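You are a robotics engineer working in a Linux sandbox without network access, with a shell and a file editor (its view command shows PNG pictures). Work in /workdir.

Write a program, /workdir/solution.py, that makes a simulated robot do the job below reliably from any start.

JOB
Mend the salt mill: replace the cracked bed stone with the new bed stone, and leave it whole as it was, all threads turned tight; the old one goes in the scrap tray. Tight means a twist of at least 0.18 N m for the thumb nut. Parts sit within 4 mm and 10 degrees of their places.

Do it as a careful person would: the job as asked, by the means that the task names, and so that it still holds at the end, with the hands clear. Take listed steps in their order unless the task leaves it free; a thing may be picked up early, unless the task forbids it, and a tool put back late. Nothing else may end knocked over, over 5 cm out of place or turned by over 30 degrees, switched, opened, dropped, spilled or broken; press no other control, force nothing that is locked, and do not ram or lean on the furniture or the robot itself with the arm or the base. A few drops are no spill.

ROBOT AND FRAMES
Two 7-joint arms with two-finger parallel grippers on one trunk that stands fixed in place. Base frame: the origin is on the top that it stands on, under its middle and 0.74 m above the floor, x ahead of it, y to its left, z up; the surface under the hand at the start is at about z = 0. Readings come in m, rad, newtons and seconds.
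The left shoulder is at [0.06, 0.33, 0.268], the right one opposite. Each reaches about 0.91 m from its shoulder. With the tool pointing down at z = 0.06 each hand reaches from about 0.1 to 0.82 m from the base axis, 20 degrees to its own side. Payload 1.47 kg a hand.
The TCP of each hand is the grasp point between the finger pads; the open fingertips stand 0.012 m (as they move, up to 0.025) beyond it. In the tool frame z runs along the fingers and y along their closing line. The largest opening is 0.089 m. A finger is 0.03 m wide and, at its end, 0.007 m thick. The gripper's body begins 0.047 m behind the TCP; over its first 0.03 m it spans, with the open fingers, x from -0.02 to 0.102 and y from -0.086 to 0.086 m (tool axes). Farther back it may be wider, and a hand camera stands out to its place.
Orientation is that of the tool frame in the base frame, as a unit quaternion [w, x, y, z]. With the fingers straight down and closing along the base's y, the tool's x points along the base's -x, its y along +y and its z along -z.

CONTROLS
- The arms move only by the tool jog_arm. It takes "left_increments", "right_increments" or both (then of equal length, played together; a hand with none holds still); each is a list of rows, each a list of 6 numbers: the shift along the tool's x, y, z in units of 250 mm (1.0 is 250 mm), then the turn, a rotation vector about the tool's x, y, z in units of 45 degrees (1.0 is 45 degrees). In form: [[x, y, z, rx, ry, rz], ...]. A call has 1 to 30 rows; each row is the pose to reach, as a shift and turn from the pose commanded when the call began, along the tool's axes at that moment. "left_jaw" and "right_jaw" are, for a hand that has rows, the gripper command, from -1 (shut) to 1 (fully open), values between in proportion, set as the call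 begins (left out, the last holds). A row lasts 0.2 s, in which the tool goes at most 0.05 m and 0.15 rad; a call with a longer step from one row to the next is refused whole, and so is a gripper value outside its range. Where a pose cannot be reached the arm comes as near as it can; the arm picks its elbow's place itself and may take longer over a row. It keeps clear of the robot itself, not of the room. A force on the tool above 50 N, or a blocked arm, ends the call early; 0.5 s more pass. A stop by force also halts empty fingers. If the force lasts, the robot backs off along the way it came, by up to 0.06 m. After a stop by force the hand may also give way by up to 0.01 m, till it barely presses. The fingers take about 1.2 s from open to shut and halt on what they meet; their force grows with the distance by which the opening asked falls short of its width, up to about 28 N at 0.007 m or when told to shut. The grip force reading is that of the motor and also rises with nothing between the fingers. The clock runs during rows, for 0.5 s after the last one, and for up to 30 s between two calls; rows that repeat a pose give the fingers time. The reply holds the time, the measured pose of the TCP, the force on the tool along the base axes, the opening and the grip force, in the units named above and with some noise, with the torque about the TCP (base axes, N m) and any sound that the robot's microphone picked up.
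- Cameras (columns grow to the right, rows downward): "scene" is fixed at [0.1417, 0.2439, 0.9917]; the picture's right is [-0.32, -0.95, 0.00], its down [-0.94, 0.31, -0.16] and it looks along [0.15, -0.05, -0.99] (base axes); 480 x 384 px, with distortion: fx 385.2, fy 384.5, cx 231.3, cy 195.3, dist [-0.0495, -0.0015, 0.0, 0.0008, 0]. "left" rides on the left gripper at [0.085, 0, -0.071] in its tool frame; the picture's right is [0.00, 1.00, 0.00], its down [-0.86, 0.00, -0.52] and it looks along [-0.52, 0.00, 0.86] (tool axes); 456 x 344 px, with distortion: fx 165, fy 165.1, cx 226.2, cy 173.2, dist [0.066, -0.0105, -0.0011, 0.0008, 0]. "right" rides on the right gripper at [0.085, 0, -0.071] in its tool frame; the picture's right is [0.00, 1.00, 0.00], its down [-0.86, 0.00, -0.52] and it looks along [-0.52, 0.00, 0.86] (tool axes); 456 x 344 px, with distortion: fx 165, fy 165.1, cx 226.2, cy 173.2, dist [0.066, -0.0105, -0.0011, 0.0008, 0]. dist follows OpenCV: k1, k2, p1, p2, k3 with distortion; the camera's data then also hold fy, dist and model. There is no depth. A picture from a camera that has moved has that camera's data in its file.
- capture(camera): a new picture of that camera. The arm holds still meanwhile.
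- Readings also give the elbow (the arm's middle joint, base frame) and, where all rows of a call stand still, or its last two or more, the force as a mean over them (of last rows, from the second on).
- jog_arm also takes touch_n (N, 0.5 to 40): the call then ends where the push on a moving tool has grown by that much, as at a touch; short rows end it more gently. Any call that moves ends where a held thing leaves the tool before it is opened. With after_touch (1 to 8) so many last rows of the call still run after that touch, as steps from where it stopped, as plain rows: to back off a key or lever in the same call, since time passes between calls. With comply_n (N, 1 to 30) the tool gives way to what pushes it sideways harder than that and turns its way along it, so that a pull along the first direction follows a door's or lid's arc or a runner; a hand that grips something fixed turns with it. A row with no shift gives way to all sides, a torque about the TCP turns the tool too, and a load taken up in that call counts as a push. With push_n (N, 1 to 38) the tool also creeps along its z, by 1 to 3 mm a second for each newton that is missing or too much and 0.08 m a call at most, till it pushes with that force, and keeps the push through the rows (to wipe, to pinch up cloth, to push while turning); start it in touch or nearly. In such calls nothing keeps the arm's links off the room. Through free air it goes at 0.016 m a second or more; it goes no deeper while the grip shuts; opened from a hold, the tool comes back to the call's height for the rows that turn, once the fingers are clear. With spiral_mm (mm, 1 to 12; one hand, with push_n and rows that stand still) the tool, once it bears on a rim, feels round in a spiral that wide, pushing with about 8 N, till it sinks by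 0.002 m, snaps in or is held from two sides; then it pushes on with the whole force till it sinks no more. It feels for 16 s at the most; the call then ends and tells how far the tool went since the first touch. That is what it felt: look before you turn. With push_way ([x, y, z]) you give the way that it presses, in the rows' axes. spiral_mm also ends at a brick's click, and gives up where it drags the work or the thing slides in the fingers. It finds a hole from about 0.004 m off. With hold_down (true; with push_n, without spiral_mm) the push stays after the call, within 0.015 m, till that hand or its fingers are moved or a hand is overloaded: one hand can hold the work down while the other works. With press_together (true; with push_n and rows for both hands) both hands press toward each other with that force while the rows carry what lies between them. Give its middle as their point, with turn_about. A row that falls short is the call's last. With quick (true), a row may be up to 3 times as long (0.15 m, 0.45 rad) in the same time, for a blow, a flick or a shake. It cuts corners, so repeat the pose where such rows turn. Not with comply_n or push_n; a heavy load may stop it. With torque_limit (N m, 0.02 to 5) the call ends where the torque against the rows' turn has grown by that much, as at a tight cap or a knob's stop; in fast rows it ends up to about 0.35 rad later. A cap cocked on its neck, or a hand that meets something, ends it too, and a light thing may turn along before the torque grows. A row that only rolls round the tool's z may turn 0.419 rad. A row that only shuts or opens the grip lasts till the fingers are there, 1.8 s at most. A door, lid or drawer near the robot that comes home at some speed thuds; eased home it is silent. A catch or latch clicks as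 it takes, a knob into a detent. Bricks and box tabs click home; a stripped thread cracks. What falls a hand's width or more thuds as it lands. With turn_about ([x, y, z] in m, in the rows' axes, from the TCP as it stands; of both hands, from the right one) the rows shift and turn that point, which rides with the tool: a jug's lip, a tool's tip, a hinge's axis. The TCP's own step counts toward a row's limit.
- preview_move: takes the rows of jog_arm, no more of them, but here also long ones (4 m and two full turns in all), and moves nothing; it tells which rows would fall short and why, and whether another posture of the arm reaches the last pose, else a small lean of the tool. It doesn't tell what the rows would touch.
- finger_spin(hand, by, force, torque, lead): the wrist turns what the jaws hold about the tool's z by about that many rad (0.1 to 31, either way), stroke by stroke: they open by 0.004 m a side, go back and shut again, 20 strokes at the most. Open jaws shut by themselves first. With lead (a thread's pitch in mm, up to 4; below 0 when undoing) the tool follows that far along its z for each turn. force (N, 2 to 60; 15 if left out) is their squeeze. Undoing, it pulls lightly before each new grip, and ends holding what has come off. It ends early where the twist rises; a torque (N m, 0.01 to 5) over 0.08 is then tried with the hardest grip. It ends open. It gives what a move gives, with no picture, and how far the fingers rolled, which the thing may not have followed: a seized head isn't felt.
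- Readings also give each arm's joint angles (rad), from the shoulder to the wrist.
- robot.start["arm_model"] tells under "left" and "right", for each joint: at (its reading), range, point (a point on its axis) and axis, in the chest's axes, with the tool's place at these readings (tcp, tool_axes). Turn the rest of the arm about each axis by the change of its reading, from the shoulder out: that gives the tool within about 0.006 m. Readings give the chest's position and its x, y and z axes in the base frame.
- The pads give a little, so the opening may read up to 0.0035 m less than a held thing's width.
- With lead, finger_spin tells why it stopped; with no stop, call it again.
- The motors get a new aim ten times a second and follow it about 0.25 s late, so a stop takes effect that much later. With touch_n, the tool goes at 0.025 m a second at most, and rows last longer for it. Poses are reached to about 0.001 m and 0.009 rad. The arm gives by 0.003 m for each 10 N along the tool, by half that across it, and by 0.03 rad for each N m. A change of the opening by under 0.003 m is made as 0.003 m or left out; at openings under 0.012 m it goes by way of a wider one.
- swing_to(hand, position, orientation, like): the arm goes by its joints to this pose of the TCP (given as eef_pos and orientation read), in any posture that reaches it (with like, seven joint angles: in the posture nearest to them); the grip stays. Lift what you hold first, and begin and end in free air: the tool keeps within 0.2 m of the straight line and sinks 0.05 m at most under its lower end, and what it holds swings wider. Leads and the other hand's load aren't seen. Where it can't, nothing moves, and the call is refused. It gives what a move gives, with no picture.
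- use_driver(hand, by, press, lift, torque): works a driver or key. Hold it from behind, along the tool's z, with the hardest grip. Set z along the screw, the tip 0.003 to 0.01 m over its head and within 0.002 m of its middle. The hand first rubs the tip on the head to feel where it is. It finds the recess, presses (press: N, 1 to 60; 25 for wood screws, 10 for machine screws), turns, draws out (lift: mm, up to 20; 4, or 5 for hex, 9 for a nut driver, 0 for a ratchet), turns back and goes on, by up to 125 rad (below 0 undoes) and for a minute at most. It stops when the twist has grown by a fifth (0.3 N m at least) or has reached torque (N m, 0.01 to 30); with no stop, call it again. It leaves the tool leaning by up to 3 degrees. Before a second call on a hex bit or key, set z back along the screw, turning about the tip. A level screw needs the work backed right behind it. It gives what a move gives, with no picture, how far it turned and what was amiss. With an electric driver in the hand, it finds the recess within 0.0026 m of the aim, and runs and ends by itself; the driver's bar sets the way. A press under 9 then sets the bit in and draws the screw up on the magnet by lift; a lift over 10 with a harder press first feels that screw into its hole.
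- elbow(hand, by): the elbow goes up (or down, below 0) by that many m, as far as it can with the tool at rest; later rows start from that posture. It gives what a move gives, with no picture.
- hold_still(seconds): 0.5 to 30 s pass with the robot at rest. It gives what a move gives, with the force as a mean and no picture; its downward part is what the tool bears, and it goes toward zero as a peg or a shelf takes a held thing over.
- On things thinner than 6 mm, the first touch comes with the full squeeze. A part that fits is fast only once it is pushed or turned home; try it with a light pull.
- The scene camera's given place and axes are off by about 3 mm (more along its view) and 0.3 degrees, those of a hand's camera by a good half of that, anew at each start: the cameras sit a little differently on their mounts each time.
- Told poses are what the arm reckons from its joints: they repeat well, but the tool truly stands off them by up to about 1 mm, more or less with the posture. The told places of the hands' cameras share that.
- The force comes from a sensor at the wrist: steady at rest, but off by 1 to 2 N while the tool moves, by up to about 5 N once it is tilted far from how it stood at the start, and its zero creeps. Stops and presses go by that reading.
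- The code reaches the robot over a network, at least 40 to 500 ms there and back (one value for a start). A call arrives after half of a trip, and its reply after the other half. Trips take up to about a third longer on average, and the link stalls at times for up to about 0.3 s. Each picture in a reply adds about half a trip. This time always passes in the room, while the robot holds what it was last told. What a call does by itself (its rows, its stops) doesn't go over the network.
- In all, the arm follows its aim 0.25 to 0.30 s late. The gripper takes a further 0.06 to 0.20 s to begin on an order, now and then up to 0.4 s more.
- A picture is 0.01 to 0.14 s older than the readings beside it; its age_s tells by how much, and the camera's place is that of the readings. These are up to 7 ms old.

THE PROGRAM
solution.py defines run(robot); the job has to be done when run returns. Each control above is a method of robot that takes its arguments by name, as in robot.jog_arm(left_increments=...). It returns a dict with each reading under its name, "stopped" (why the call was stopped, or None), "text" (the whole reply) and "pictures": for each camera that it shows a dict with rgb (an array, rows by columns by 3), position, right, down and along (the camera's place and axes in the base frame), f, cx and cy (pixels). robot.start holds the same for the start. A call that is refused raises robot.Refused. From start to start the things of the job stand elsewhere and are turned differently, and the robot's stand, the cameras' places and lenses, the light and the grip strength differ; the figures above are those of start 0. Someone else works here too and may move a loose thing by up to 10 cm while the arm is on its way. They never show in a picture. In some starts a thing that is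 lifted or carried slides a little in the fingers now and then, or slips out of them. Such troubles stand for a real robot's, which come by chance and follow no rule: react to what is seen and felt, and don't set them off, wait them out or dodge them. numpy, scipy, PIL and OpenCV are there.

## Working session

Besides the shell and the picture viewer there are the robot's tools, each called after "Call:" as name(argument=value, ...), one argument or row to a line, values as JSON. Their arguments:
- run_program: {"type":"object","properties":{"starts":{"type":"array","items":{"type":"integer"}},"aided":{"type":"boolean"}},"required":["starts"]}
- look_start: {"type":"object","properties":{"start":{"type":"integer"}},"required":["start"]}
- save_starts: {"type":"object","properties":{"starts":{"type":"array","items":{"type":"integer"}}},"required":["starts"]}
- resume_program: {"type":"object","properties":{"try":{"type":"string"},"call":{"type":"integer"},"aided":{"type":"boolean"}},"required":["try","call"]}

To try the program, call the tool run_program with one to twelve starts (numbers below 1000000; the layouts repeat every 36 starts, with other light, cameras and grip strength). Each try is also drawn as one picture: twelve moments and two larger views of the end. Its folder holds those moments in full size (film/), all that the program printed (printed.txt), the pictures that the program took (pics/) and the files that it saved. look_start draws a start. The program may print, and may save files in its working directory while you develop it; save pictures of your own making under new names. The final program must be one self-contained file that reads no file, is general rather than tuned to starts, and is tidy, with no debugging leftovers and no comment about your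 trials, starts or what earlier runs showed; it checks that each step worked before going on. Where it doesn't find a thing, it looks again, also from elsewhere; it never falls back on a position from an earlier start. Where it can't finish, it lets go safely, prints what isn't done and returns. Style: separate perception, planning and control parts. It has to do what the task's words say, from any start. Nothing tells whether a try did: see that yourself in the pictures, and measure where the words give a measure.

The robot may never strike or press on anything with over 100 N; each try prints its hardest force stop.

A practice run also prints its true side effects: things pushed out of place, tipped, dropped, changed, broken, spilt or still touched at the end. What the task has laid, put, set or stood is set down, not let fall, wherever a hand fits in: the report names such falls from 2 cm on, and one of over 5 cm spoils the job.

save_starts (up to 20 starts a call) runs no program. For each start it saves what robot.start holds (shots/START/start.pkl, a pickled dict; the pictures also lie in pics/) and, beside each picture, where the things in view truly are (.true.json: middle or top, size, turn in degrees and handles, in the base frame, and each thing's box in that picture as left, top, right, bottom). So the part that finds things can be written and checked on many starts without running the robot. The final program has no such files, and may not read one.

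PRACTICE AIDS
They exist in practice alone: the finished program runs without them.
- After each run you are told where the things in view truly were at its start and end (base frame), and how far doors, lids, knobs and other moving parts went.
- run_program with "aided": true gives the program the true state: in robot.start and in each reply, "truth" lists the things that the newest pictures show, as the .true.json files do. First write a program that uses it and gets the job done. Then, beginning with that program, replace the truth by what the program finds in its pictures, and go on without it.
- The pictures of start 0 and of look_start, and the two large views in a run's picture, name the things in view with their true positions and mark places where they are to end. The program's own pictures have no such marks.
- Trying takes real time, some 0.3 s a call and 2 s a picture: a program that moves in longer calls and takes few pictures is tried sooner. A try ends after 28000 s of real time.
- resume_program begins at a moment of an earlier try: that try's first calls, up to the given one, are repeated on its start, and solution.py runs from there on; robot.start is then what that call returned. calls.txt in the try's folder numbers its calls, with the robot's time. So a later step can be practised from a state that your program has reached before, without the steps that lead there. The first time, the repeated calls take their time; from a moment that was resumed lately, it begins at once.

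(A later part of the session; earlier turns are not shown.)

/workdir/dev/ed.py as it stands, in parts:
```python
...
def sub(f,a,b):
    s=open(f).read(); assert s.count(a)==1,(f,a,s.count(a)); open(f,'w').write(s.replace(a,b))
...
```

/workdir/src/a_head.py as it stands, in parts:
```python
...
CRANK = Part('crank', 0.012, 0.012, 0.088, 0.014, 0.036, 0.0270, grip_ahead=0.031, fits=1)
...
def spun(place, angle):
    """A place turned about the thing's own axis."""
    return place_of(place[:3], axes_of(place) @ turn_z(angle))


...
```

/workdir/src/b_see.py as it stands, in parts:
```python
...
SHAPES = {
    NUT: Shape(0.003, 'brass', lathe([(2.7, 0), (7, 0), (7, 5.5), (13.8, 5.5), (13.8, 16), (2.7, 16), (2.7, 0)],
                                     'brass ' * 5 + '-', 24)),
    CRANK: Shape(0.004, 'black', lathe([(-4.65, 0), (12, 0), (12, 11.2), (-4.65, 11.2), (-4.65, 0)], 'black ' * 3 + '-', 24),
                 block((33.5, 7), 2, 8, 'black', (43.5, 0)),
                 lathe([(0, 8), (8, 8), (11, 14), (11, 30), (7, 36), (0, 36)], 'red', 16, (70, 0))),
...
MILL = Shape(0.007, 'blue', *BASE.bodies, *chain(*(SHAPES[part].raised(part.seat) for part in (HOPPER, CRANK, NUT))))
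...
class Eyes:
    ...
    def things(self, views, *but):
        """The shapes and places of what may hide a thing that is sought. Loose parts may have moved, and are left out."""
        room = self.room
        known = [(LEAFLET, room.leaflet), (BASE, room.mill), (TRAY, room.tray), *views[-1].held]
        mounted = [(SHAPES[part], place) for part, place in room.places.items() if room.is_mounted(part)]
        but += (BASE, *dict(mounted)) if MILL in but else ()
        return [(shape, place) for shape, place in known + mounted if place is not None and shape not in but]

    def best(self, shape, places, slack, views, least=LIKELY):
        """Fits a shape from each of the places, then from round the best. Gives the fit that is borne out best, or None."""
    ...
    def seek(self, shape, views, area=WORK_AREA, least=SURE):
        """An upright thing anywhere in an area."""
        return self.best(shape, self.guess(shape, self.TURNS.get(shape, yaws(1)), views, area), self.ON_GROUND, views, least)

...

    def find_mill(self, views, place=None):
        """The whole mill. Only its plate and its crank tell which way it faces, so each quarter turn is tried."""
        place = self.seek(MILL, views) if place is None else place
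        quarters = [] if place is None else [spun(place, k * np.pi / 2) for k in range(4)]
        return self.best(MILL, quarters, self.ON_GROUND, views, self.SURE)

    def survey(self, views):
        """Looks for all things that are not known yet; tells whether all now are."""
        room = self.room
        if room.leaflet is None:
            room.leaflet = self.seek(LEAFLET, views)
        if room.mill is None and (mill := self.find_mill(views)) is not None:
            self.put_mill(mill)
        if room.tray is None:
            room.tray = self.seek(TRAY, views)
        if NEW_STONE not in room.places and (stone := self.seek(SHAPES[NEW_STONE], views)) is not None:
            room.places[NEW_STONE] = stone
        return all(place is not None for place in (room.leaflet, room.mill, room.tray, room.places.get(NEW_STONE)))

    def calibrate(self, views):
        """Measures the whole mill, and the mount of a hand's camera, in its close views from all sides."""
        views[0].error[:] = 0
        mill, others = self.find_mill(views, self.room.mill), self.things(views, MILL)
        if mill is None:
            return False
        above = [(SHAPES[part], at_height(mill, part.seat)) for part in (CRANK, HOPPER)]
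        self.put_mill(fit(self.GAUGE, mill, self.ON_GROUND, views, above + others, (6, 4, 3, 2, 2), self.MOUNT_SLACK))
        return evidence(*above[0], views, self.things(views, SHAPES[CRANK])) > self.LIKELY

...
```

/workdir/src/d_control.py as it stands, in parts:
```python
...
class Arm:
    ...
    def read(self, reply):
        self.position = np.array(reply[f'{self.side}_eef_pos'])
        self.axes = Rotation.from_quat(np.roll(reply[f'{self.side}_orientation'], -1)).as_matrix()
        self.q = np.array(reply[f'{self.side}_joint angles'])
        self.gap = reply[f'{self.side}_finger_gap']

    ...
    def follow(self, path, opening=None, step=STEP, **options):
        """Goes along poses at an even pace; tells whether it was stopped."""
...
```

```bash
cd /workdir && sed -n 360,700p src/d_control.py
```

```text
        raise OutOfReach(f'the {self.arm.side} hand has looked all round in vain')

    def get_ready(self):
        """Chooses the arm for the work, and measures the mill and that hand's camera in views from all sides."""
        room = self.room
        self.choose_arm()
        self.fitter = arm = self.arm
        self.travel(grasp_poses(NUT, room.places[NUT]), NUT.hover, ['mill'], opening=FULL_OPENING)
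        self.eyes.put_mill(self.search(lambda view: self.eyes.find_mill([view]), room.mill))
        target = self.travel(grasp_poses(NUT, room.places[NUT]), NUT.hover, ['mill'])
        views = [self.look()]
        arm.move(at_height(target, SPINDLE_TOP + 0.03))
        low, high = arm.planner.spin_range(arm.q, arm.pose, hand_balls(FULL_OPENING))
        angles = (low + high) / 2 + min(high - low, 1.5 * np.pi) * np.linspace(0.5, -0.5, 4)
        for angle in np.diff(angles, prepend=0.0):
            arm.roll(angle)
            views.append(self.look())
        if not self.eyes.calibrate(views):
            raise Mishap('the mill could not be measured')
        self.eyes.map_table(self.overviews + views)

    # ---- taking parts -----------------------------------------------------------------------

    def find(self, part, view, near):
        return (self.eyes.find_fallen if part in self.fallen else self.eyes.find)(part, view, near)

    def locate(self, part, near):
        """Looks for a part where it should be, and failing that all about and lying anyhow."""
        def find(view):
            place = self.find(part, view, near)
            if place is None:
                self.fallen.add(part)
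                return self.eyes.find_fallen(part, view, near, 0.8)
            return place
        self.room.places[part] = self.search(find, near)

    def locate_tray(self):
        self.room.tray = self.search(lambda view: self.eyes.follow(TRAY, [view], self.room.tray), self.room.tray)

    def move(self, part, put):
        """Brings a part to where it is to go, from wherever an earlier attempt has left it."""
        try:
            for _ in range(5):
                if not self.arm.held:
                    self.take(part)
                if not self.arm.askew:
                    return put(part)
                self.lay_aside(part)
            raise Mishap(f'the {part.name} could not be stood up')
        except OutOfReach:
            if self.arm.held:
                self.lay_aside(part, for_other_arm=True)
            self.hand_over()
            raise

    def go_to_mill(self, targets, hover, extra_cost=0.0, opening=None):
        if self.arm is not self.fitter:
            raise OutOfReach(f'the {self.fitter.side} arm has to do the work on the mill')
        return self.travel(targets, hover, ['mill'], extra_cost, opening)

    def take(self, part):
        """Lifts a part from wherever it is."""
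        arm, room = self.arm, self.room
        if part not in room.places or part in self.fallen and room.is_mounted(part):
            self.fallen.add(part)
            arm.release(FULL_OPENING)
            self.locate(part, room.places.get(part, room.let_go_at))
        try:
            self.take_hold(part)
        except Mishap:
            self.fallen.add(part)
            raise
        if not arm.askew:
            self.fallen.discard(part)
        arm.rise(part.hover, step=0.012 if room.is_on_axis(room.places.pop(part)) else 0.03)

    def take_hold(self, part):
        arm, room = self.arm, self.room
        if room.is_mounted(part):
            target = self.go_to_mill(grasp_poses(part, room.places[part]), part.hover, opening=part.opening)
            self.stance[part.seat, part.tilt] = target[3]
            arm.move(at_height(target, max(target[2] + 0.03, SPINDLE_TOP + 0.025)))
        else:
            target = self.close_in(part)
        if arm.feel(target, 5.0):
            raise Mishap(f'the fingers met something on their way to the {part.name}')
        if part is NUT and room.is_mounted(part):
            self.unscrew()
        else:
            arm.grip(part, room.places[part])

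    def close_in(self, part):
        """Brings the open fingers just over a part on the table, wherever it now is. Gives the pose to grip in."""
        arm, room = self.arm, self.room
        for first in (True, False, False, False, False):
            targets = taking_poses(part, room.places[part])
            try:
                target = self.travel(targets, part.hover, [part], self.onward_cost(part, targets), part.opening)
            except OutOfReach:
                self.drag(part)
                continue
            if first and (target := self.aim_again(part, target, 0.020)) is None:
                continue
            arm.move(at_height(target, self.TOP_OF_THINGS + target[2]))
            touched = arm.feel(at_height(target, target[2] + 0.03), 5.0)
            if touched:
                arm.rise(part.hover)
            target = self.aim_again(part, target, 0.010)
            if target is not None and not touched:
                arm.move(at_height(target, arm.position[2]))
                return target
            arm.rise(part.hover)
        raise Mishap(f'the {part.name} could not be reached')

    def drag(self, part):
        """Draws a part away from what keeps the open fingers from it, with the shut fingertips on its top."""
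        arm, room = self.arm, self.room
        place = room.places[part]
        middle = placed(SHAPES[part].middle[None], place)[0]
        shift = arm.planner.way_out(part, middle)
        top = placed(SHAPES[part].corners[:, 0], place)[:, 2].max() + fingertip(0.0)
        targets = np.array([[*middle[:2] + 0.2 * shift, top, yaw, 0.0] for yaw in np.arange(12) * np.pi / 6])
        target = self.travel(targets, part.hover, [part], opening=0.0)
        arm.move(at_height(target, top + self.TOP_OF_THINGS))
        if arm.feel(at_height(target, max(top - 0.035, 0.003 + fingertip(0.0))), 2.0):
            arm.jog(arm.rows(arm.pose + np.outer(np.linspace(0.1, 1, 10), [*shift, 0, 0, 0])), push_n=4.0)
            arm.aim = arm.position, arm.axes
        arm.rise(part.hover)
        arm.release(FULL_OPENING)
        self.fallen.add(part)
        self.locate(part, place)

    def aim_again(self, part, target, leeway):
        """Looks at a part. Gives the pose to grip it in, or None if that is too far from the one planned."""
        place = self.find(part, self.look(), self.room.places[part])
        if place is None:
            self.arm.rise(part.hover)
            self.locate(part, self.room.places[part])
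            return None
        self.room.places[part] = place
        poses = taking_poses(part, place, target[3:4])
        changes = np.linalg.norm((poses - target)[:, :3], axis=1) + 0.05 * np.abs(wrap(poses - target)[:, 3:]).sum(1)
        return poses[changes.argmin()] if changes.min() < leeway else None

    def seat_poses(self, part, hold):
        """Poses that put a held part on its seat, and a cost for each that favours its turn as it was."""
        count = part.fits or 24
        turns = wrap(np.arange(count) * 2 * np.pi / count)
        poses = grasp_poses(part, at_height(self.room.mill, part.seat), self.room.mill[3] + turns - hold[3], hold[:3])
        if part in (HOPPER, RUNNER):
            return poses, 3.0 * (np.abs(turns) > 0.1)
        return poses, 0.3 * np.abs(wrap(poses[:, 3] - self.stance.get((part.seat, part.tilt), poses[:, 3])))

    def onward_cost(self, part, grips):
        """For poses that grip a part: what it will then cost to stand it up, or to put it back on the mill as it was."""
        place = self.room.places[part]
        if lean_of(place) > LEVEL:
            tilts = righting_tilt(place, grips)
            return 3 * np.abs(tilts - np.clip(tilts, 0, MOST_TILT))
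        if part not in (HOPPER, RUNNER):
            return 0.0
        poses = grasp_poses(part, at_height(self.room.mill, part.seat), self.room.mill[3] + grips[:, 3] - place[3])
        cost, _ = self.arm.planner.stances(poses, part.hover, hand_balls(part.opening), ['mill'])
        return np.minimum(cost, 4.0) + 0.2 * np.abs(wrap(poses[:, 3] - self.stance.get((part.seat, 0.0), 0.0)))

    # ---- putting parts down -----------------------------------------------------------------

    def check_hold(self, view):
        """Sees how the part lies in the fingers now."""
        arm = self.arm
        seen = self.eyes.find_held(arm.held, view, arm.held_place, arm.pose[3])
        if seen is not None:
            arm.held_place = seen
        return seen is not None

    def set_down(self, target, floor):
        """Lowers the held part until it stands at a height, and lets go of it."""
        arm, part = self.arm, self.arm.held
        down = at_height(target, floor + arm.depth)
        arm.move(at_height(down, down[2] + self.TOP_OF_THINGS))
        if not arm.feel(at_height(down, down[2] - 0.008), 3.0) or arm.position[2] > down[2] + 0.008:
            raise Mishap(f'the {part.name} did not come to stand where it should')
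        place = arm.held_place
        self.room.places[part] = place if lean_of(place) > np.pi / 4 else np.r_[place[:2], floor, place[3], 0, 0]
        arm.release(part.opening)
        arm.rise(part.hover)

    def lay_aside(self, part, for_other_arm=False):
        arm = self.arm
        spots, costs = arm.planner.spots(part, (self.other if for_other_arm else self.fitter).chain.foot, self.tried)
        if not len(spots):
            raise Mishap('no free spot is known')
        yaws = arm.pose[3] + np.arange(6) * np.pi / 3
        middle = placed(SHAPES[part].middle[None], arm.hold)[0]
        targets = np.array([[*spot - (turn_z(yaw) @ middle)[:2], arm.depth, yaw, arm.tilt] for spot in spots for yaw in yaws])
        costs = np.repeat(costs, len(yaws))
        if arm.askew:              # it has to be taken again, with the camera toward its top
            again = targets * [1, 1, 1, 1, 0] + [0, 0, 0, np.pi * (axes_of(arm.hold)[0, 2] > 0.7), 0]
            costs += np.minimum(arm.planner.stances(again, part.hover, hand_balls(part.opening))[0], 20.0)
        target = self.travel(targets, part.hover, extra_cost=costs)
        spot = target[:3] + turn_z(target[3]) @ middle
        self.tried.append(spot[:2])
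        view = self.look()
        if not arm.askew:
            self.check_hold(view)
        if not self.eyes.is_bare(view, spot, part.footprint + 0.012):
            raise Mishap('the spot is no longer free')
        self.set_down(target, 0.0)
        self.tried.pop()

    def scrap(self, part):
        arm, room = self.arm, self.room
        targets = grasp_poses(part, at_height(room.tray, TRAY_FLOOR), offset=arm.hold[:3])
        costs, _ = arm.planner.stances(targets, part.hover, arm.hand(), ['tray'])
        upright = at_height(targets, part.hover) * [1, 1, 1, 1, 0]         # so that the part does not hide the tray
        self.travel(upright, part.hover, extra_cost=costs)
        self.locate_tray()
        targets = grasp_poses(part, at_height(room.tray, TRAY_FLOOR), offset=arm.hold[:3])
        self.set_down(self.travel(targets, part.hover, ['tray']), TRAY_FLOOR)
        self.locate_tray()
        self.locate(part, room.places.pop(part))
        if not room.is_scrapped(part):
            raise Mishap(f'the {part.name} is not in the tray')

    def lower_on_spindle(self, part, seat):
        """Slides the held part down the spindle until its underside is at a height."""
        arm = self.arm
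        targets, costs = self.seat_poses(part, arm.hold)
        yaw = self.go_to_mill(targets, part.hover, costs)[3]
        arm.askew = True           # unless it goes down
        if not self.check_hold(self.look()) or lean_of(arm.held_place) > LEVEL:
            raise Mishap(f'the {part.name} does not lie level in the fingers')
        if part.fits:
            yaw -= wrap(part.fits * (yaw + arm.hold[3] - self.room.mill[3])) / part.fits
        target = grasp_poses(part, at_height(self.room.mill, seat), [yaw], arm.hold[:3])[0]
        arm.move(at_height(target, SPINDLE_TOP + 0.008 - arm.hold[2]))
        for _ in range(4):
            arm.feel(at_height(target, target[2] - 0.004))
            if arm.position[2] < target[2] + 0.0035:
                return
            arm.search_hole(6.0)
            if arm.position[2] < target[2] + 0.002:
                return
            target[:2] = arm.position[:2]
        raise Mishap(f'the {part.name} did not go down the spindle')

    def mount(self, part):
        self.lower_on_spindle(part, part.seat)
        self.arm.release(part.opening)
        self.arm.rise(part.hover, step=0.025)
        self.locate(part, self.room.let_go_at)
        if not self.room.is_seated(part):
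            raise Mishap(f'the {part.name} is not on its seat')

    # ---- the thumb nut ----------------------------------------------------------------------

    def spin_range(self):
        low, high = self.arm.planner.spin_range(self.arm.q, self.arm.pose, hand_balls(NUT.width + 0.010))
        if high - low < 1.0:
            raise Mishap('there is no room to turn the nut')
        return low, high

    def regrip_nut(self, angle, turns_up):
        """Lets go of the nut, turns the hand and takes the nut again, so many turns above its seat."""
        arm = self.arm
        place = at_height(self.room.mill, NUT.seat + PITCH * np.clip(turns_up, 0, self.THREAD_TURNS))
        arm.release(NUT.width + 0.010)
        arm.roll(angle)
        arm.move(grasp_poses(NUT, place, [arm.pose[3]])[0])
        arm.grip(NUT, place)

    def unscrew(self):
        """Turns the nut off its thread, and ends holding it."""
        arm, turns = self.arm, (self.room.places[NUT][2] - NUT.seat) / PITCH
        while turns < 2.5 * self.THREAD_TURNS:
            low, high = self.spin_range()
            left = 2 * np.pi * max(self.THREAD_TURNS + 0.3 - turns, 0.6)
            stroke = left / np.ceil(left / (high - low))
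            self.regrip_nut((low + high - stroke) / 2, turns)
            made, stopped = arm.roll(stroke, PITCH)
            if stopped or made < stroke / 2:
                raise Mishap('the nut could not be turned')
            turns += made / (2 * np.pi)
            self.room.places[NUT][2] = NUT.seat + PITCH * min(turns, self.THREAD_TURNS)
            if turns > self.THREAD_TURNS:
                held_at = arm.pose
                if not arm.feel(at_height(held_at, held_at[2] + 0.006), 6.0):
                    return
                arm.move(held_at)
        raise Mishap('the nut did not come off')

    def screw_on(self, part):
        """Runs the nut down its thread, then turns it slowly until it twice withstands the full twist."""
        arm = self.arm
        self.lower_on_spindle(part, part.seat + THREAD_LENGTH + 0.0007)
        self.room.places[part] = at_height(self.room.mill, part.seat + THREAD_LENGTH)
        turns, stops = 0.0, 0
        for _ in range(40):
            low, _ = self.spin_range()
            if stops:
                made, stopped = arm.roll(max(low, -2.8), PITCH, 0.1, torque_limit=0.28)
            else:
                made, stopped = arm.roll(low, PITCH, torque_limit=0.16)
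            turns, stops = turns - made / (2 * np.pi), stops + stopped
            self.room.places[part][2] = part.seat + PITCH * max(self.THREAD_TURNS - turns, 0)
            if stops == 3 or turns > 2 * self.THREAD_TURNS:
                break
            low, high = self.spin_range()
            self.regrip_nut(np.clip(low + 3.0, 0, high) if stops else high, self.THREAD_TURNS - turns)
        arm.release(part.opening)
        if stops < 3 or turns < self.THREAD_TURNS - 1:
            raise Mishap('the nut did not come tight at the end of its thread')
        arm.rise(part.hover)
        self.locate(part, self.room.let_go_at)
        if not self.room.is_seated(part):
            raise Mishap(f'the {part.name} is not on its seat')


def run(robot):
    job = Job(robot)
    steps = job.steps()
    for done, (_, step) in enumerate(steps):
        if not job.attempt(step):
            job.give_up()
            print('Not done:', '; '.join(name for name, _ in steps[done:]))
            return
    print('The mill is mended, and the cracked stone lies in the scrap tray.')
```

```bash
cd /workdir && cat dev/t17.py && cat dev/ed.py && cat dev/build.py && cat dev/tail.py && cat dev/par.sh && cat dev/t5.py && ls runs | tail -30
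```

```text
"""calibrate regression"""
exec(open('/workdir/dev/vw.py').read().split("if __name__")[0])
for run in sys.argv[1:]:
    V=[load(f.split('runs/')[1][:-4]) for f in sorted(glob.glob(f'/workdir/{run}/view00*.pkl')+glob.glob(f'/workdir/{run}/view01*.pkl'))]; C=[v for v in V if 'get_ready' in v['caller']]
    eyes=Eyes(room_of(C[-1])); err=np.zeros(6); W=[mkview(v,err) for v in C]; t0=time.time()
    m=eyes.find_mill(W[:1]); ok=eyes.calibrate(W[-5:]); M=eyes.room.mill; cr=evidence(SHAPES[CRANK],at_height(M,CRANK.seat),W[-5:],eyes.things(W,SHAPES[CRANK])); wrong=evidence(SHAPES[CRANK],spun(at_height(M,CRANK.seat),np.pi),W[-5:],eyes.things(W,SHAPES[CRANK]))
    print(run,None if m is None else np.degrees(wrap(m[3])).round(),ok,(M[:2]*1000).round(1),np.degrees(wrap(M[3])).round(1),'crank %.2f wrong %.2f %.1fs'%(cr,wrong,time.time()-t0))
B='/workdir/src/b_see.py'; A='/workdir/src/a_head.py'; D='/workdir/src/d_control.py'; C='/workdir/src/c_plan.py'
def sub(f,a,b):
    s=open(f).read(); assert s.count(a)==1,(f,a,s.count(a)); open(f,'w').write(s.replace(a,b))
def between(f,a,b,new):
    s=open(f).read(); i=s.index(a); j=s.index(b,i); open(f,'w').write(s[:i]+new+s[j:])
"""build.py [stub] [final] [last=N] [resume=run:step] [hook=file]"""
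import sys,os,glob
a=dict((x.split('=')+[1])[:2] for x in sys.argv[1:]); R=lambda f: open('/workdir/'+f).read()
s=R('src/a_head.py')+(R('src/b_see.py') if os.path.exists('/workdir/src/b_see.py') else '')+R('src/c_plan.py')+R('src/d_control.py')
if 'final' not in a:
    res=None
    if 'resume' in a:
        r,k=a['resume'].split(':'); res=(glob.glob(f'/workdir/runs/{r}*')[0],int(k))
        line=[l for l in open(res[0]+'/log.txt') if l.startswith(f'== step {k} ')][0]; t=float(line.split(' at ')[1].split()[0])
        print(res[0],line.strip(),[l.strip() for l in open(res[0]+'/calls.txt') if abs(float(l.split()[1])-t)<0.11])
    s+=f"\nCALL_LIMIT={a.get('calls',650)}; TIME_LIMIT={a.get('secs',2400)}; LAST_STEP={a.get('last',99)}; RESUME={res!r}\n"
    if 'stub' in a: s+=R('dev/stub.py')+'\nEyes=StubEyes\n'
    s+=R('dev/tail.py')
    if 'hook' in a: s+=R(a['hook'])
open('/workdir/solution.py','w').write(s); compile(s,'solution.py','exec')
# ---- dev: watchdog, log, snapshots
import pickle, time, os, io
np.set_printoptions(precision=4, suppress=True, linewidth=200)
_print = print
LOG = open('log.txt', 'w') if not globals().get('FAKE') else None
def log(*a):
    if LOG: _print(*a, file=LOG, flush=True)
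    else: _print(*a)
def print(*a):
    if LOG: log(*a)
    _print(f"[{DEV['step'][:14]} {DEV['time']:.0f}]", *a)
DEV = dict(truth=None, n=0, step='', job=None, pics=0, time=0.0)
class Watchdog(BaseException): pass
class Proxy:
    def __init__(s, robot):
        s.r = robot; s.start = robot.start; s.Refused = robot.Refused; DEV['truth'] = robot.start.get('truth')
    def __getattr__(s, name):
        f = getattr(s.r, name)
        def call(**kw):
            DEV['n'] += 1
            if DEV['n'] > CALL_LIMIT or time.time() - DEV['t0'] > TIME_LIMIT: raise Watchdog()
            try: r = f(**kw)
            except s.r.Refused as e:
                log('  REFUSED', name, e); raise
            h = kw.get('hand') or kw.get('camera') or ('left' if 'left_increments' in kw else 'right')
            if h == 'scene': h = 'left'
            opts = {k: (np.round(v, 2).tolist() if not isinstance(v, str) else v) for k, v in kw.items() if 'increments' not in k and k not in ('hand', 'camera', 'position', 'orientation', 'like', 'push_way')}
            rows = len(kw.get(h + '_increments', []))
            extra = [l for l in r['text'].split('\n') if l and not l.startswith(('right_', 'chest', 'left_', 'left joints', 'right joints', 'time', 'picture'))]
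            if name == 'preview_move':
                if 'fall short' in r['text']: log('  preview:', r['text'][:300])
                return r
            if name != 'capture':
                DEV['time'] = r['time']
                R = Rotation.from_quat(np.roll(r[h + '_orientation'], -1)).as_matrix()
                log(f"  {r['time']:6.1f} {name[:7]} {h[0]} n={rows} {opts or ''} p={r[h + '_eef_pos']} yaw={np.degrees(np.arctan2(-R[0, 1], R[1, 1])):.0f} F={r[h + '_force']} Tz={r[h + '_wrist_torque'][2]} g={r[h + '_finger_gap']} q={np.round(r[h + '_joint angles'], 1).tolist()}", *[l.split('; the commanded')[0].replace('stopped in ', '')[:200] for l in extra])
            if name == 'capture':
                DEV['truth'] = r.get('truth'); job = DEV['job']; a = job.arm
                pic = dict(r['pictures'][kw['camera']]); pic['rgb'] = cv2.imencode('.png', pic['rgb'])[1]
                rec = dict(pic=pic, camera=kw['camera'], truth=r.get('truth'), step=DEV['step'], time=DEV['time'], pose=a.pose, gap=a.gap, held=a.held and a.held.name,
                           held_place=a.held_place if a.held else None, balls=np.vstack([a.balls(), job.other.balls()]), places={p.name: v.copy() for p, v in job.room.places.items()},
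                           error=job.eyes.errors[kw['camera']].copy(), mill=job.room.mill, tray=job.room.tray, leaflet=job.room.leaflet, caller=[f.name for f in __import__('traceback').extract_stack()[-6:-1]])
                DEV['pics'] += 1
                pickle.dump(rec, open(f"view{DEV['pics']:03d}.pkl", 'wb'))
                log('        view', DEV['pics'])
            return r
        return call
PARTS_BY_NAME = {k: v for k, v in list(globals().items()) if isinstance(v, Part)}
class Saver(pickle.Pickler):
    def persistent_id(s, o):
        if isinstance(o, Proxy): return ('robot', '')
        if isinstance(o, View): return ('global', 'CALL_LIMIT')
        if isinstance(o, Part): return ('global', [k for k, v in PARTS_BY_NAME.items() if v is o][0])
        if isinstance(o, type) and globals().get(o.__name__) is o and o.__module__ == Job.__module__: return ('global', o.__name__)
class Loader(pickle.Unpickler):
    def persistent_load(s, i): return s.robot if i[0] == 'robot' else globals()[i[1]]
def logged(cls, name):
    f = getattr(cls, name)
    def g(self, *a, **k):
        t0 = time.process_time(); r = f(self, *a, **k)
        log(f'      {name}', *[x.name for x in a if isinstance(x, Part)], '->', r if r is None or isinstance(r, (bool, np.bool_)) else np.r_[np.round(r[:3] * 1000, 1), np.round(np.degrees(r[3:]), 1)].tolist(), f'ev {DEV.get("ev", 0):.2f} {time.process_time() - t0:.1f}s'); DEV['ev'] = 0
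        return r
    setattr(cls, name, g)
_evidence = evidence
def evidence(*a):
    e = _evidence(*a); DEV['ev'] = max(DEV.get('ev', 0), e); return e
for _n in ('seek', 'find', 'find_held', 'calibrate', 'is_bare', 'find_fallen'):
    if hasattr(Eyes, _n): logged(Eyes, _n)
def run(robot):
    DEV['t0'] = time.time()
    robot = Proxy(robot); first = 0
    if RESUME:
        l = Loader(open(RESUME[0] + f'/snap{RESUME[1]:02d}.pkl', 'rb')); l.robot = robot; job = l.load(); first = RESUME[1]
        if not hasattr(job, 'fallen'): job.fallen = set()
    else:
        job = Job(robot)
        st = dict(robot.start); pickle.dump(st, open('start.pkl', 'wb'))
    DEV['job'] = job
    if 'HOOK' in globals(): HOOK(job)
    steps = job.steps()
    try:
        for k, (name, step) in enumerate(steps):
            if k < first: continue
            if k >= LAST_STEP: return
            log(f'== step {k} {name} at {DEV["time"]} s, real {time.time() - DEV["t0"]:.0f} s, cpu {time.process_time():.0f} s, calls {DEV["n"]}'); DEV['step'] = name
            Saver(open(f'snap{k:02d}.pkl', 'wb')).dump(job)
            if not job.attempt(step):
                job.give_up(); print('Not done:', name); return
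        print(f'DONE at {DEV["time"]} s, real {time.time() - DEV["t0"]:.0f} s, cpu {time.process_time():.0f} s, calls {DEV["n"]}')
    except Watchdog:
        print('WATCHDOG')
    except Exception:
        print(__import__('traceback').format_exc()[-900:])
# par.sh script from to : run over starts on two cores
(python3 $1 $(seq $2 2 $3) > /tmp/a.txt 2>&1 & python3 $1 $(seq $(($2+1)) 2 $3) > /tmp/b.txt 2>&1; wait); cat /tmp/a.txt /tmp/b.txt | sort -s -n
exec(open('/workdir/dev/see.py').read())
for s in map(int,sys.argv[1:]):
    st,T,W=shot(s); t0=time.time(); room=Room(); eyes=Eyes(room); ok=eyes.survey(W); out=f'{s:4d} {ok!s:5} {time.time()-t0:4.1f}s'; bad=False
    for name,p,shape,sym in (('leaflet',room.leaflet,LEAFLET,1),('thumb nut',room.mill,MILL,1),('scrap tray',room.tray,TRAY,4),('new bed stone',room.places.get(NEW_STONE),SHAPES[NEW_STONE],1e6)):
        if p is None: out+=f' | {name[:5]} none'+(' (listed)' if name in T else ''); bad=True; continue
        e=evidence(shape,p,W,eyes.things(W,[shape,*([BASE,*SHAPES.values()] if shape is MILL else [])]))
        if name not in T: out+=f' | {e:.2f} ? {p[[0,1,3]].round(2)}'; bad=True; continue
        d=p-true_place(T[name]); dist=np.linalg.norm(d[:2])*1000; a=np.degrees(wrap(sym*d[3])/sym)
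        out+=f' | {e:.2f} {dist:.0f} {a:.0f}'+(' WRONG' if dist>20 or abs(a)>8 else ''); bad|=dist>20 or abs(a)>8 or e<0.6
    if bad or os.environ.get('ALL'): print(out,flush=True)
023_start31
023_start35
023_start4
023_start9
024_start35
025_start35
026_start35
027_start35
030_start100
030_start101
030_start102
030_start103
031_start101
032_start101
033_start101
034_start101
035_start104
035_start105
036_start1
036_start2
037_start2
037_start3
037_start5
037_start6
038_start5
038_start7
039_start10
039_start11
039_start13
039_start8
```

```bash
cd /workdir && export OMP_NUM_THREADS=1 OPENBLAS_NUM_THREADS=1 && python3 - <<'E'
exec(open('dev/ed.py').read())
sub(B,"""    def find_mill(self, views, place=None):
        \"\"\"The whole mill. Only its plate and its crank tell which way it faces, so each quarter turn is tried.\"\"\"
        place = self.seek(MILL, views) if place is None else place
        quarters = [] if place is None else [spun(place, k * np.pi / 2) for k in range(4)]
        return self.best(MILL, quarters, self.ON_GROUND, views, self.SURE)
""","""    def find_mill(self, views):
        \"\"\"The whole mill. Only its plate and its crank tell which way it faces, so each quarter turn is tried.\"\"\"
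        known = self.room.mill is not None
        place = self.follow(MILL, views, self.room.mill) if known else self.seek(MILL, views)
        quarters = [] if place is None else [spun(place, k * np.pi / 2) for k in range(4)]
        return self.best(MILL, quarters, self.ON_GROUND, views, self.LIKELY if known else self.SURE)
""")
sub(B,"self.find_mill(views, self.room.mill)","self.find_mill(views)")
sub(B,"self.things(views, SHAPES[CRANK])) > self.LIKELY","self.things(views, SHAPES[CRANK])) > self.LIKELY / 2")
E
python3 dev/build.py; cat dev/vw.py | head -40; git -C /workdir status 2>/dev/null | head -3; timeout 550 python3 dev/t17.py runs/030_* runs/035_* runs/036_* runs/037_* runs/038_* runs/039_*
```

```text
"""vw.py run/viewNNN ... : pictures with the believed things drawn in"""
exec(open('/workdir/dev/see.py').read())
def room_of(v):
    r=Room(); r.mill,r.tray,r.leaflet=v['mill'],v['tray'],v['leaflet']; r.places={BY_NAME[n]:p for n,p in v['places'].items()}; return r
def setup(name):
    v=load(name); w=mkview(v,v.get('error',np.zeros(6)).copy()); return v,w,Eyes(room_of(v))
if __name__=='__main__':
    ims=[]
    for name in sys.argv[1:]:
        v,w,eyes=setup(name); th=eyes.things([w])
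        ims.append(overlay(w,v['pic']['rgb'],th,size=456,others=th)[56:400])
    sheet(ims,'dev/v.png',3)
runs/030_start100 -45.0 True [134.1  63.4] -44.9 crank 0.78 wrong 0.02 2.6s
runs/030_start101 -90.0 True [239.4 250.3] -89.9 crank 0.71 wrong 0.02 2.6s
runs/030_start102 -90.0 True [339.3 300.6] -90.0 crank 0.75 wrong 0.01 2.7s
runs/030_start103 90.0 True [ 110.5 -100.2] 89.9 crank 0.77 wrong 0.03 2.8s
runs/035_start104 -90.0 True [239.9 250.2] -90.0 crank 0.78 wrong 0.02 2.8s
runs/035_start105 -89.0 True [340.  348.6] -89.9 crank 0.77 wrong 0.03 2.9s
runs/036_start1 90.0 True [110.3 -99.8] 90.0 crank 0.78 wrong 0.04 2.9s
runs/036_start2 -90.0 True [341.2 350. ] -89.9 crank 0.70 wrong 0.01 2.5s
runs/037_start2 -90.0 True [341.1 350. ] -90.0 crank 0.69 wrong 0.00 2.8s
runs/037_start3 -90.0 True [240.1 250.9] -89.8 crank 0.78 wrong 0.03 2.8s
runs/037_start5 -90.0 True [339.6 249.6] -90.0 crank 0.73 wrong 0.01 2.8s
runs/037_start6 -90.0 True [339.9 248.9] -90.0 crank 0.74 wrong 0.01 4.2s
runs/038_start5 -90.0 True [339.5 249.5] -90.1 crank 0.73 wrong 0.01 2.6s
runs/038_start7 -90.0 True [289.2 250.1] -90.0 crank 0.77 wrong 0.03 2.5s
runs/039_start10 -135.0 True [417.1 219.3] -134.9 crank 0.68 wrong 0.01 2.5s
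runs/039_start11 -45.0 True [134.3  63.7] -45.0 crank 0.74 wrong 0.02 2.6s
runs/039_start13 -90.0 True [289.9 299.7] -89.9 crank 0.74 wrong 0.02 2.6s
runs/039_start8 -135.0 True [417.3 220. ] -135.0 crank 0.73 wrong 0.01 2.7s
```

```bash
cd /workdir && export OMP_NUM_THREADS=1 OPENBLAS_NUM_THREADS=1 && timeout 560 bash dev/par.sh dev/t5.py 0 75 | cut -c1-150
```

```text
   1 False 12.0s | leafl none | 0.74 12 2 | scrap none (listed) | 0.75 3 -0
   4 False 12.1s | 0.80 1 -0 | 0.72 2 0 | scrap none (listed) | 0.72 2 -0
   5 False 12.0s | 0.70 2 2 | 0.69 4 1 | 0.65 8 -2 | new b none (listed)
   8 False  9.6s | 0.89 3 1 | 0.79 2 0 | 0.77 2 0 | new b none (listed)
  11 False 10.3s | 0.75 8 -0 | thumb none (listed) | 0.73 2 -0 | 0.84 7 -0
  12 True  12.4s | 0.84 1 0 | 0.74 2 0 | 0.75 ? [ 0.14 -0.04  0.12] | 0.88 3 -0
  22 False 11.6s | 0.75 6 -2 | 0.71 3 0 | 0.70 3 0 | new b none (listed)
  29 False 13.9s | 0.80 2 1 | 0.74 2 -0 | scrap none (listed) | 0.83 2 0
  31 False 11.5s | leafl none | 0.76 2 0 | 0.77 1 0 | 0.80 3 0
  34 True  11.5s | 0.89 2 0 | 0.70 2 -0 | 0.81 ? [0.13 0.13 1.09] | 0.82 2 0
  36 False 10.2s | 0.78 3 1 | 0.77 0 -0 | 0.74 2 -0 | new b none (listed)
  37 False 11.4s | leafl none | 0.83 7 -1 | 0.74 4 0 | 0.88 6 0
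  42 True  11.4s | 0.82 ? [0.51 0.22 6.17] | 0.72 1 0 | 0.77 ? [ 0.42 -0.15 -0.42] | 0.72 2 0
  47 False 10.6s | 0.71 7 1 | thumb none (listed) | 0.73 3 -1 | 0.86 8 0
  48 True  11.3s | 0.74 6 -0 | 0.65 6 -0 | 0.78 ? [ 0.15 -0.04  4.83] | 0.82 4 -0
  52 False 11.4s | 0.85 2 -0 | 0.71 1 0 | scrap none (listed) | 0.83 5 -0
  56 False 13.2s | 0.86 2 1 | 0.80 1 0 | scrap none (listed) | 0.87 1 -0
  58 True  11.0s | 0.89 2 -0 | 0.77 1 0 | 0.76 ? [ 0.34 -0.2   3.48] | 0.79 1 0
  65 False 13.2s | 0.72 9 0 | 0.73 1 -1 | scrap none (listed) | 0.73 2 0
  67 False 12.0s | leafl none | 0.74 4 -0 | 0.75 4 -0 | 0.86 3 0
  70 False 12.8s | 0.82 3 0 | 0.74 3 -0 | scrap none (listed) | 0.76 0 -0
  73 False 10.8s | leafl none | thumb none (listed) | 0.68 1 2 | 0.74 1 -0
```

Call:
run_program(
  starts=[106,107,108,109,110,111],
)

```text
start 106: the program ran to its end; ended at 481 s after 286 calls; force stops 0; side effects: none; picture: runs/040_start106/film.png
truly, at the start (base frame, m): new bed stone middle [0.233, 0.002, 0.01], turned -61.0 degrees; runner stone middle [0.417, 0.219, 0.056], turned -135.0 degrees; wooden hopper middle [0.417, 0.219, 0.057], turned -135.0 degrees; mill crank middle [0.393, 0.195, 0.106], turned -135.0 degrees; thumb nut middle [0.417, 0.219, 0.108], turned -135.0 degrees; scrap top [0.13, 0.136, 0.004], turned 63.0 degrees; leaflet middle [0.549, 0.04, 0.133], turned -123.0 degrees
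truly, at the end (base frame, m): runner stone middle [0.417, 0.219, 0.056], turned -133.0 degrees; wooden hopper middle [0.417, 0.219, 0.057], turned -135.0 degrees; mill crank middle [0.393, 0.195, 0.105], turned -135.0 degrees; thumb nut middle [0.417, 0.219, 0.107], turned -60.0 degrees; cracked bed stone middle [0.13, 0.134, 0.014], turned -41.0 degrees; scrap top [0.13, 0.136, 0.004], turned 63.0 degrees; leaflet middle [0.549, 0.04, 0.133], turned -123.0 degrees; scrap tray middle [0.13, 0.136, 0.01], turned 63.0 degrees
[take the hand  481] DONE at 480.7 s, real 565 s, cpu 34 s, calls 286

start 107: the program ran to its end; ended at 575 s after 292 calls; force stops 0; side effects: none; picture: runs/040_start107/film.png
truly, at the start (base frame, m): new bed stone middle [0.452, 0.126, 0.01], turned 155.0 degrees; runner stone middle [0.417, 0.219, 0.056], turned -135.0 degrees; wooden hopper middle [0.417, 0.219, 0.057], turned -135.0 degrees; mill crank middle [0.393, 0.195, 0.106], turned -135.0 degrees; thumb nut middle [0.417, 0.219, 0.108], turned -135.0 degrees; scrap top [0.281, 0.063, 0.004], turned -78.0 degrees; leaflet middle [0.563, -0.04, 0.133], turned -135.0 degrees; scrap tray middle [0.281, 0.063, 0.01], turned -78.0 degrees
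truly, at the end (base frame, m): runner stone middle [0.417, 0.219, 0.056], turned -135.0 degrees; wooden hopper middle [0.417, 0.219, 0.057], turned -135.0 degrees; mill crank middle [0.393, 0.195, 0.105], turned -135.0 degrees; thumb nut middle [0.417, 0.219, 0.107], turned 28.0 degrees; cracked bed stone middle [0.28, 0.063, 0.014], turned 178.0 degrees; scrap top [0.281, 0.063, 0.004], turned -78.0 degrees; scrap tray middle [0.281, 0.063, 0.01], turned -78.0 degrees; leaflet middle [0.563, -0.04, 0.133], turned -135.0 degrees
[take the hand  574] DONE at 574.4 s, real 684 s, cpu 38 s, calls 292

start 108: the program ran to its end; ended at 503 s after 287 calls; force stops 0; side effects: none; picture: runs/040_start108/film.png
truly, at the start (base frame, m): new bed stone middle [0.17, 0.072, 0.01], turned -97.0 degrees; runner stone middle [0.417, 0.219, 0.056], turned -135.0 degrees; wooden hopper middle [0.417, 0.219, 0.057], turned -135.0 degrees; mill crank middle [0.393, 0.195, 0.106], turned -135.0 degrees; thumb nut middle [0.417, 0.219, 0.108], turned -135.0 degrees; scrap top [0.356, 0.077, 0.004], turned 46.0 degrees; scrap tray middle [0.356, 0.077, 0.01], turned 46.0 degrees; leaflet middle [0.574, -0.007, 0.133], turned -129.0 degrees
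truly, at the end (base frame, m): runner stone middle [0.417, 0.219, 0.056], turned -135.0 degrees; wooden hopper middle [0.417, 0.219, 0.057], turned -135.0 degrees; mill crank middle [0.393, 0.195, 0.105], turned -135.0 degrees; thumb nut middle [0.417, 0.219, 0.107], turned 7.0 degrees; cracked bed stone middle [0.358, 0.078, 0.014], turned -164.0 degrees; scrap top [0.356, 0.077, 0.004], turned 46.0 degrees; scrap tray middle [0.356, 0.077, 0.01], turned 46.0 degrees; leaflet middle [0.574, -0.007, 0.133], turned -129.0 degrees
[take the hand  503] DONE at 502.8 s, real 621 s, cpu 37 s, calls 287

start 109: the program ran to its end; ended at 522 s after 332 calls; force stops 0; side effects: none; picture: runs/040_start109/film.png
truly, at the start (base frame, m): new bed stone middle [0.145, 0.036, 0.01], turned 16.0 degrees; wooden hopper middle [0.11, -0.1, 0.057], turned 90.0 degrees; mill crank middle [0.11, -0.065, 0.106], turned 90.0 degrees; thumb nut middle [0.11, -0.1, 0.108], turned 90.0 degrees; scrap top [0.255, 0.224, 0.004], turned 110.0 degrees; scrap tray middle [0.255, 0.224, 0.01], turned 110.0 degrees
truly, at the end (base frame, m): runner stone middle [0.11, -0.1, 0.056], turned 91.0 degrees; wooden hopper middle [0.11, -0.101, 0.057], turned 90.0 degrees; mill crank middle [0.11, -0.065, 0.105], turned 90.0 degrees; thumb nut middle [0.11, -0.1, 0.107], turned -37.0 degrees; cracked bed stone middle [0.256, 0.223, 0.014], turned 155.0 degrees; scrap top [0.255, 0.224, 0.004], turned 110.0 degrees; leaflet middle [-0.174, 0.151, 0.133], turned 89.0 degrees
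[take the hand  522] DONE at 521.9 s, real 666 s, cpu 90 s, calls 332

start 110: the program ran to its end; ended at 516 s after 282 calls; force stops 0; side effects: none; picture: runs/040_start110/film.png
truly, at the start (base frame, m): new bed stone middle [0.325, 0.189, 0.01], turned 166.0 degrees; runner stone middle [0.34, 0.35, 0.056], turned -90.0 degrees; wooden hopper middle [0.34, 0.35, 0.057], turned -90.0 degrees; mill crank middle [0.34, 0.315, 0.106], turned -90.0 degrees; thumb nut middle [0.34, 0.35, 0.108], turned -90.0 degrees; scrap top [0.225, 0.016, 0.004], turned -83.0 degrees; scrap tray middle [0.225, 0.016, 0.01], turned -83.0 degrees; leaflet middle [0.58, 0.2, 0.133], turned -104.0 degrees
truly, at the end (base frame, m): runner stone middle [0.34, 0.349, 0.056], turned -90.0 degrees; wooden hopper middle [0.34, 0.35, 0.057], turned -90.0 degrees; mill crank middle [0.34, 0.315, 0.105], turned -90.0 degrees; thumb nut middle [0.34, 0.35, 0.107], turned 100.0 degrees; cracked bed stone middle [0.223, 0.015, 0.014], turned -10.0 degrees; scrap top [0.225, 0.016, 0.004], turned -83.0 degrees; leaflet middle [0.58, 0.2, 0.133], turned -104.0 degrees
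[take the hand  516] DONE at 516.3 s, real 599 s, cpu 34 s, calls 282

start 111: the program ran to its end; ended at 699 s after 344 calls; force stops 0; side effects: none; picture: runs/040_start111/film.png
truly, at the start (base frame, m): new bed stone middle [0.161, 0.079, 0.01], turned -58.0 degrees; runner stone middle [0.24, 0.25, 0.056], turned -90.0 degrees; wooden hopper middle [0.24, 0.25, 0.057], turned -90.0 degrees; mill crank middle [0.24, 0.215, 0.106], turned -90.0 degrees; thumb nut middle [0.24, 0.25, 0.108], turned -90.0 degrees; scrap top [0.222, -0.104, 0.004], turned -91.0 degrees; leaflet middle [0.535, 0.201, 0.133], turned -88.0 degrees; salt crock middle [0.52, 0.52, 0.059], turned -90.0 degrees; scrap tray middle [0.222, -0.104, 0.01], turned -91.0 degrees; herb crock middle [0.52, -0.32, 0.059], turned -90.0 degrees
truly, at the end (base frame, m): new bed stone middle [0.241, 0.249, 0.036], turned -134.0 degrees; runner stone middle [0.239, 0.25, 0.056], turned -89.0 degrees; wooden hopper middle [0.241, 0.25, 0.057], turned -91.0 degrees; mill crank middle [0.24, 0.215, 0.105], turned -90.0 degrees; thumb nut middle [0.24, 0.25, 0.107], turned -35.0 degrees; cracked bed stone middle [0.222, -0.105, 0.014], turned 180.0 degrees; scrap top [0.222, -0.104, 0.004], turned -91.0 degrees; scrap tray middle [0.222, -0.104, 0.01], turned -91.0 degrees; leaflet middle [0.535, 0.201, 0.133], turned -88.0 degrees
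[fit the new be 350] Mishap: the new bed stone did not go down the spindle.
[screw the thum 539] Mishap: the thumb nut left the fingers.
[take the hand  699] DONE at 698.8 s, real 804 s, cpu 41 s, calls 344
```

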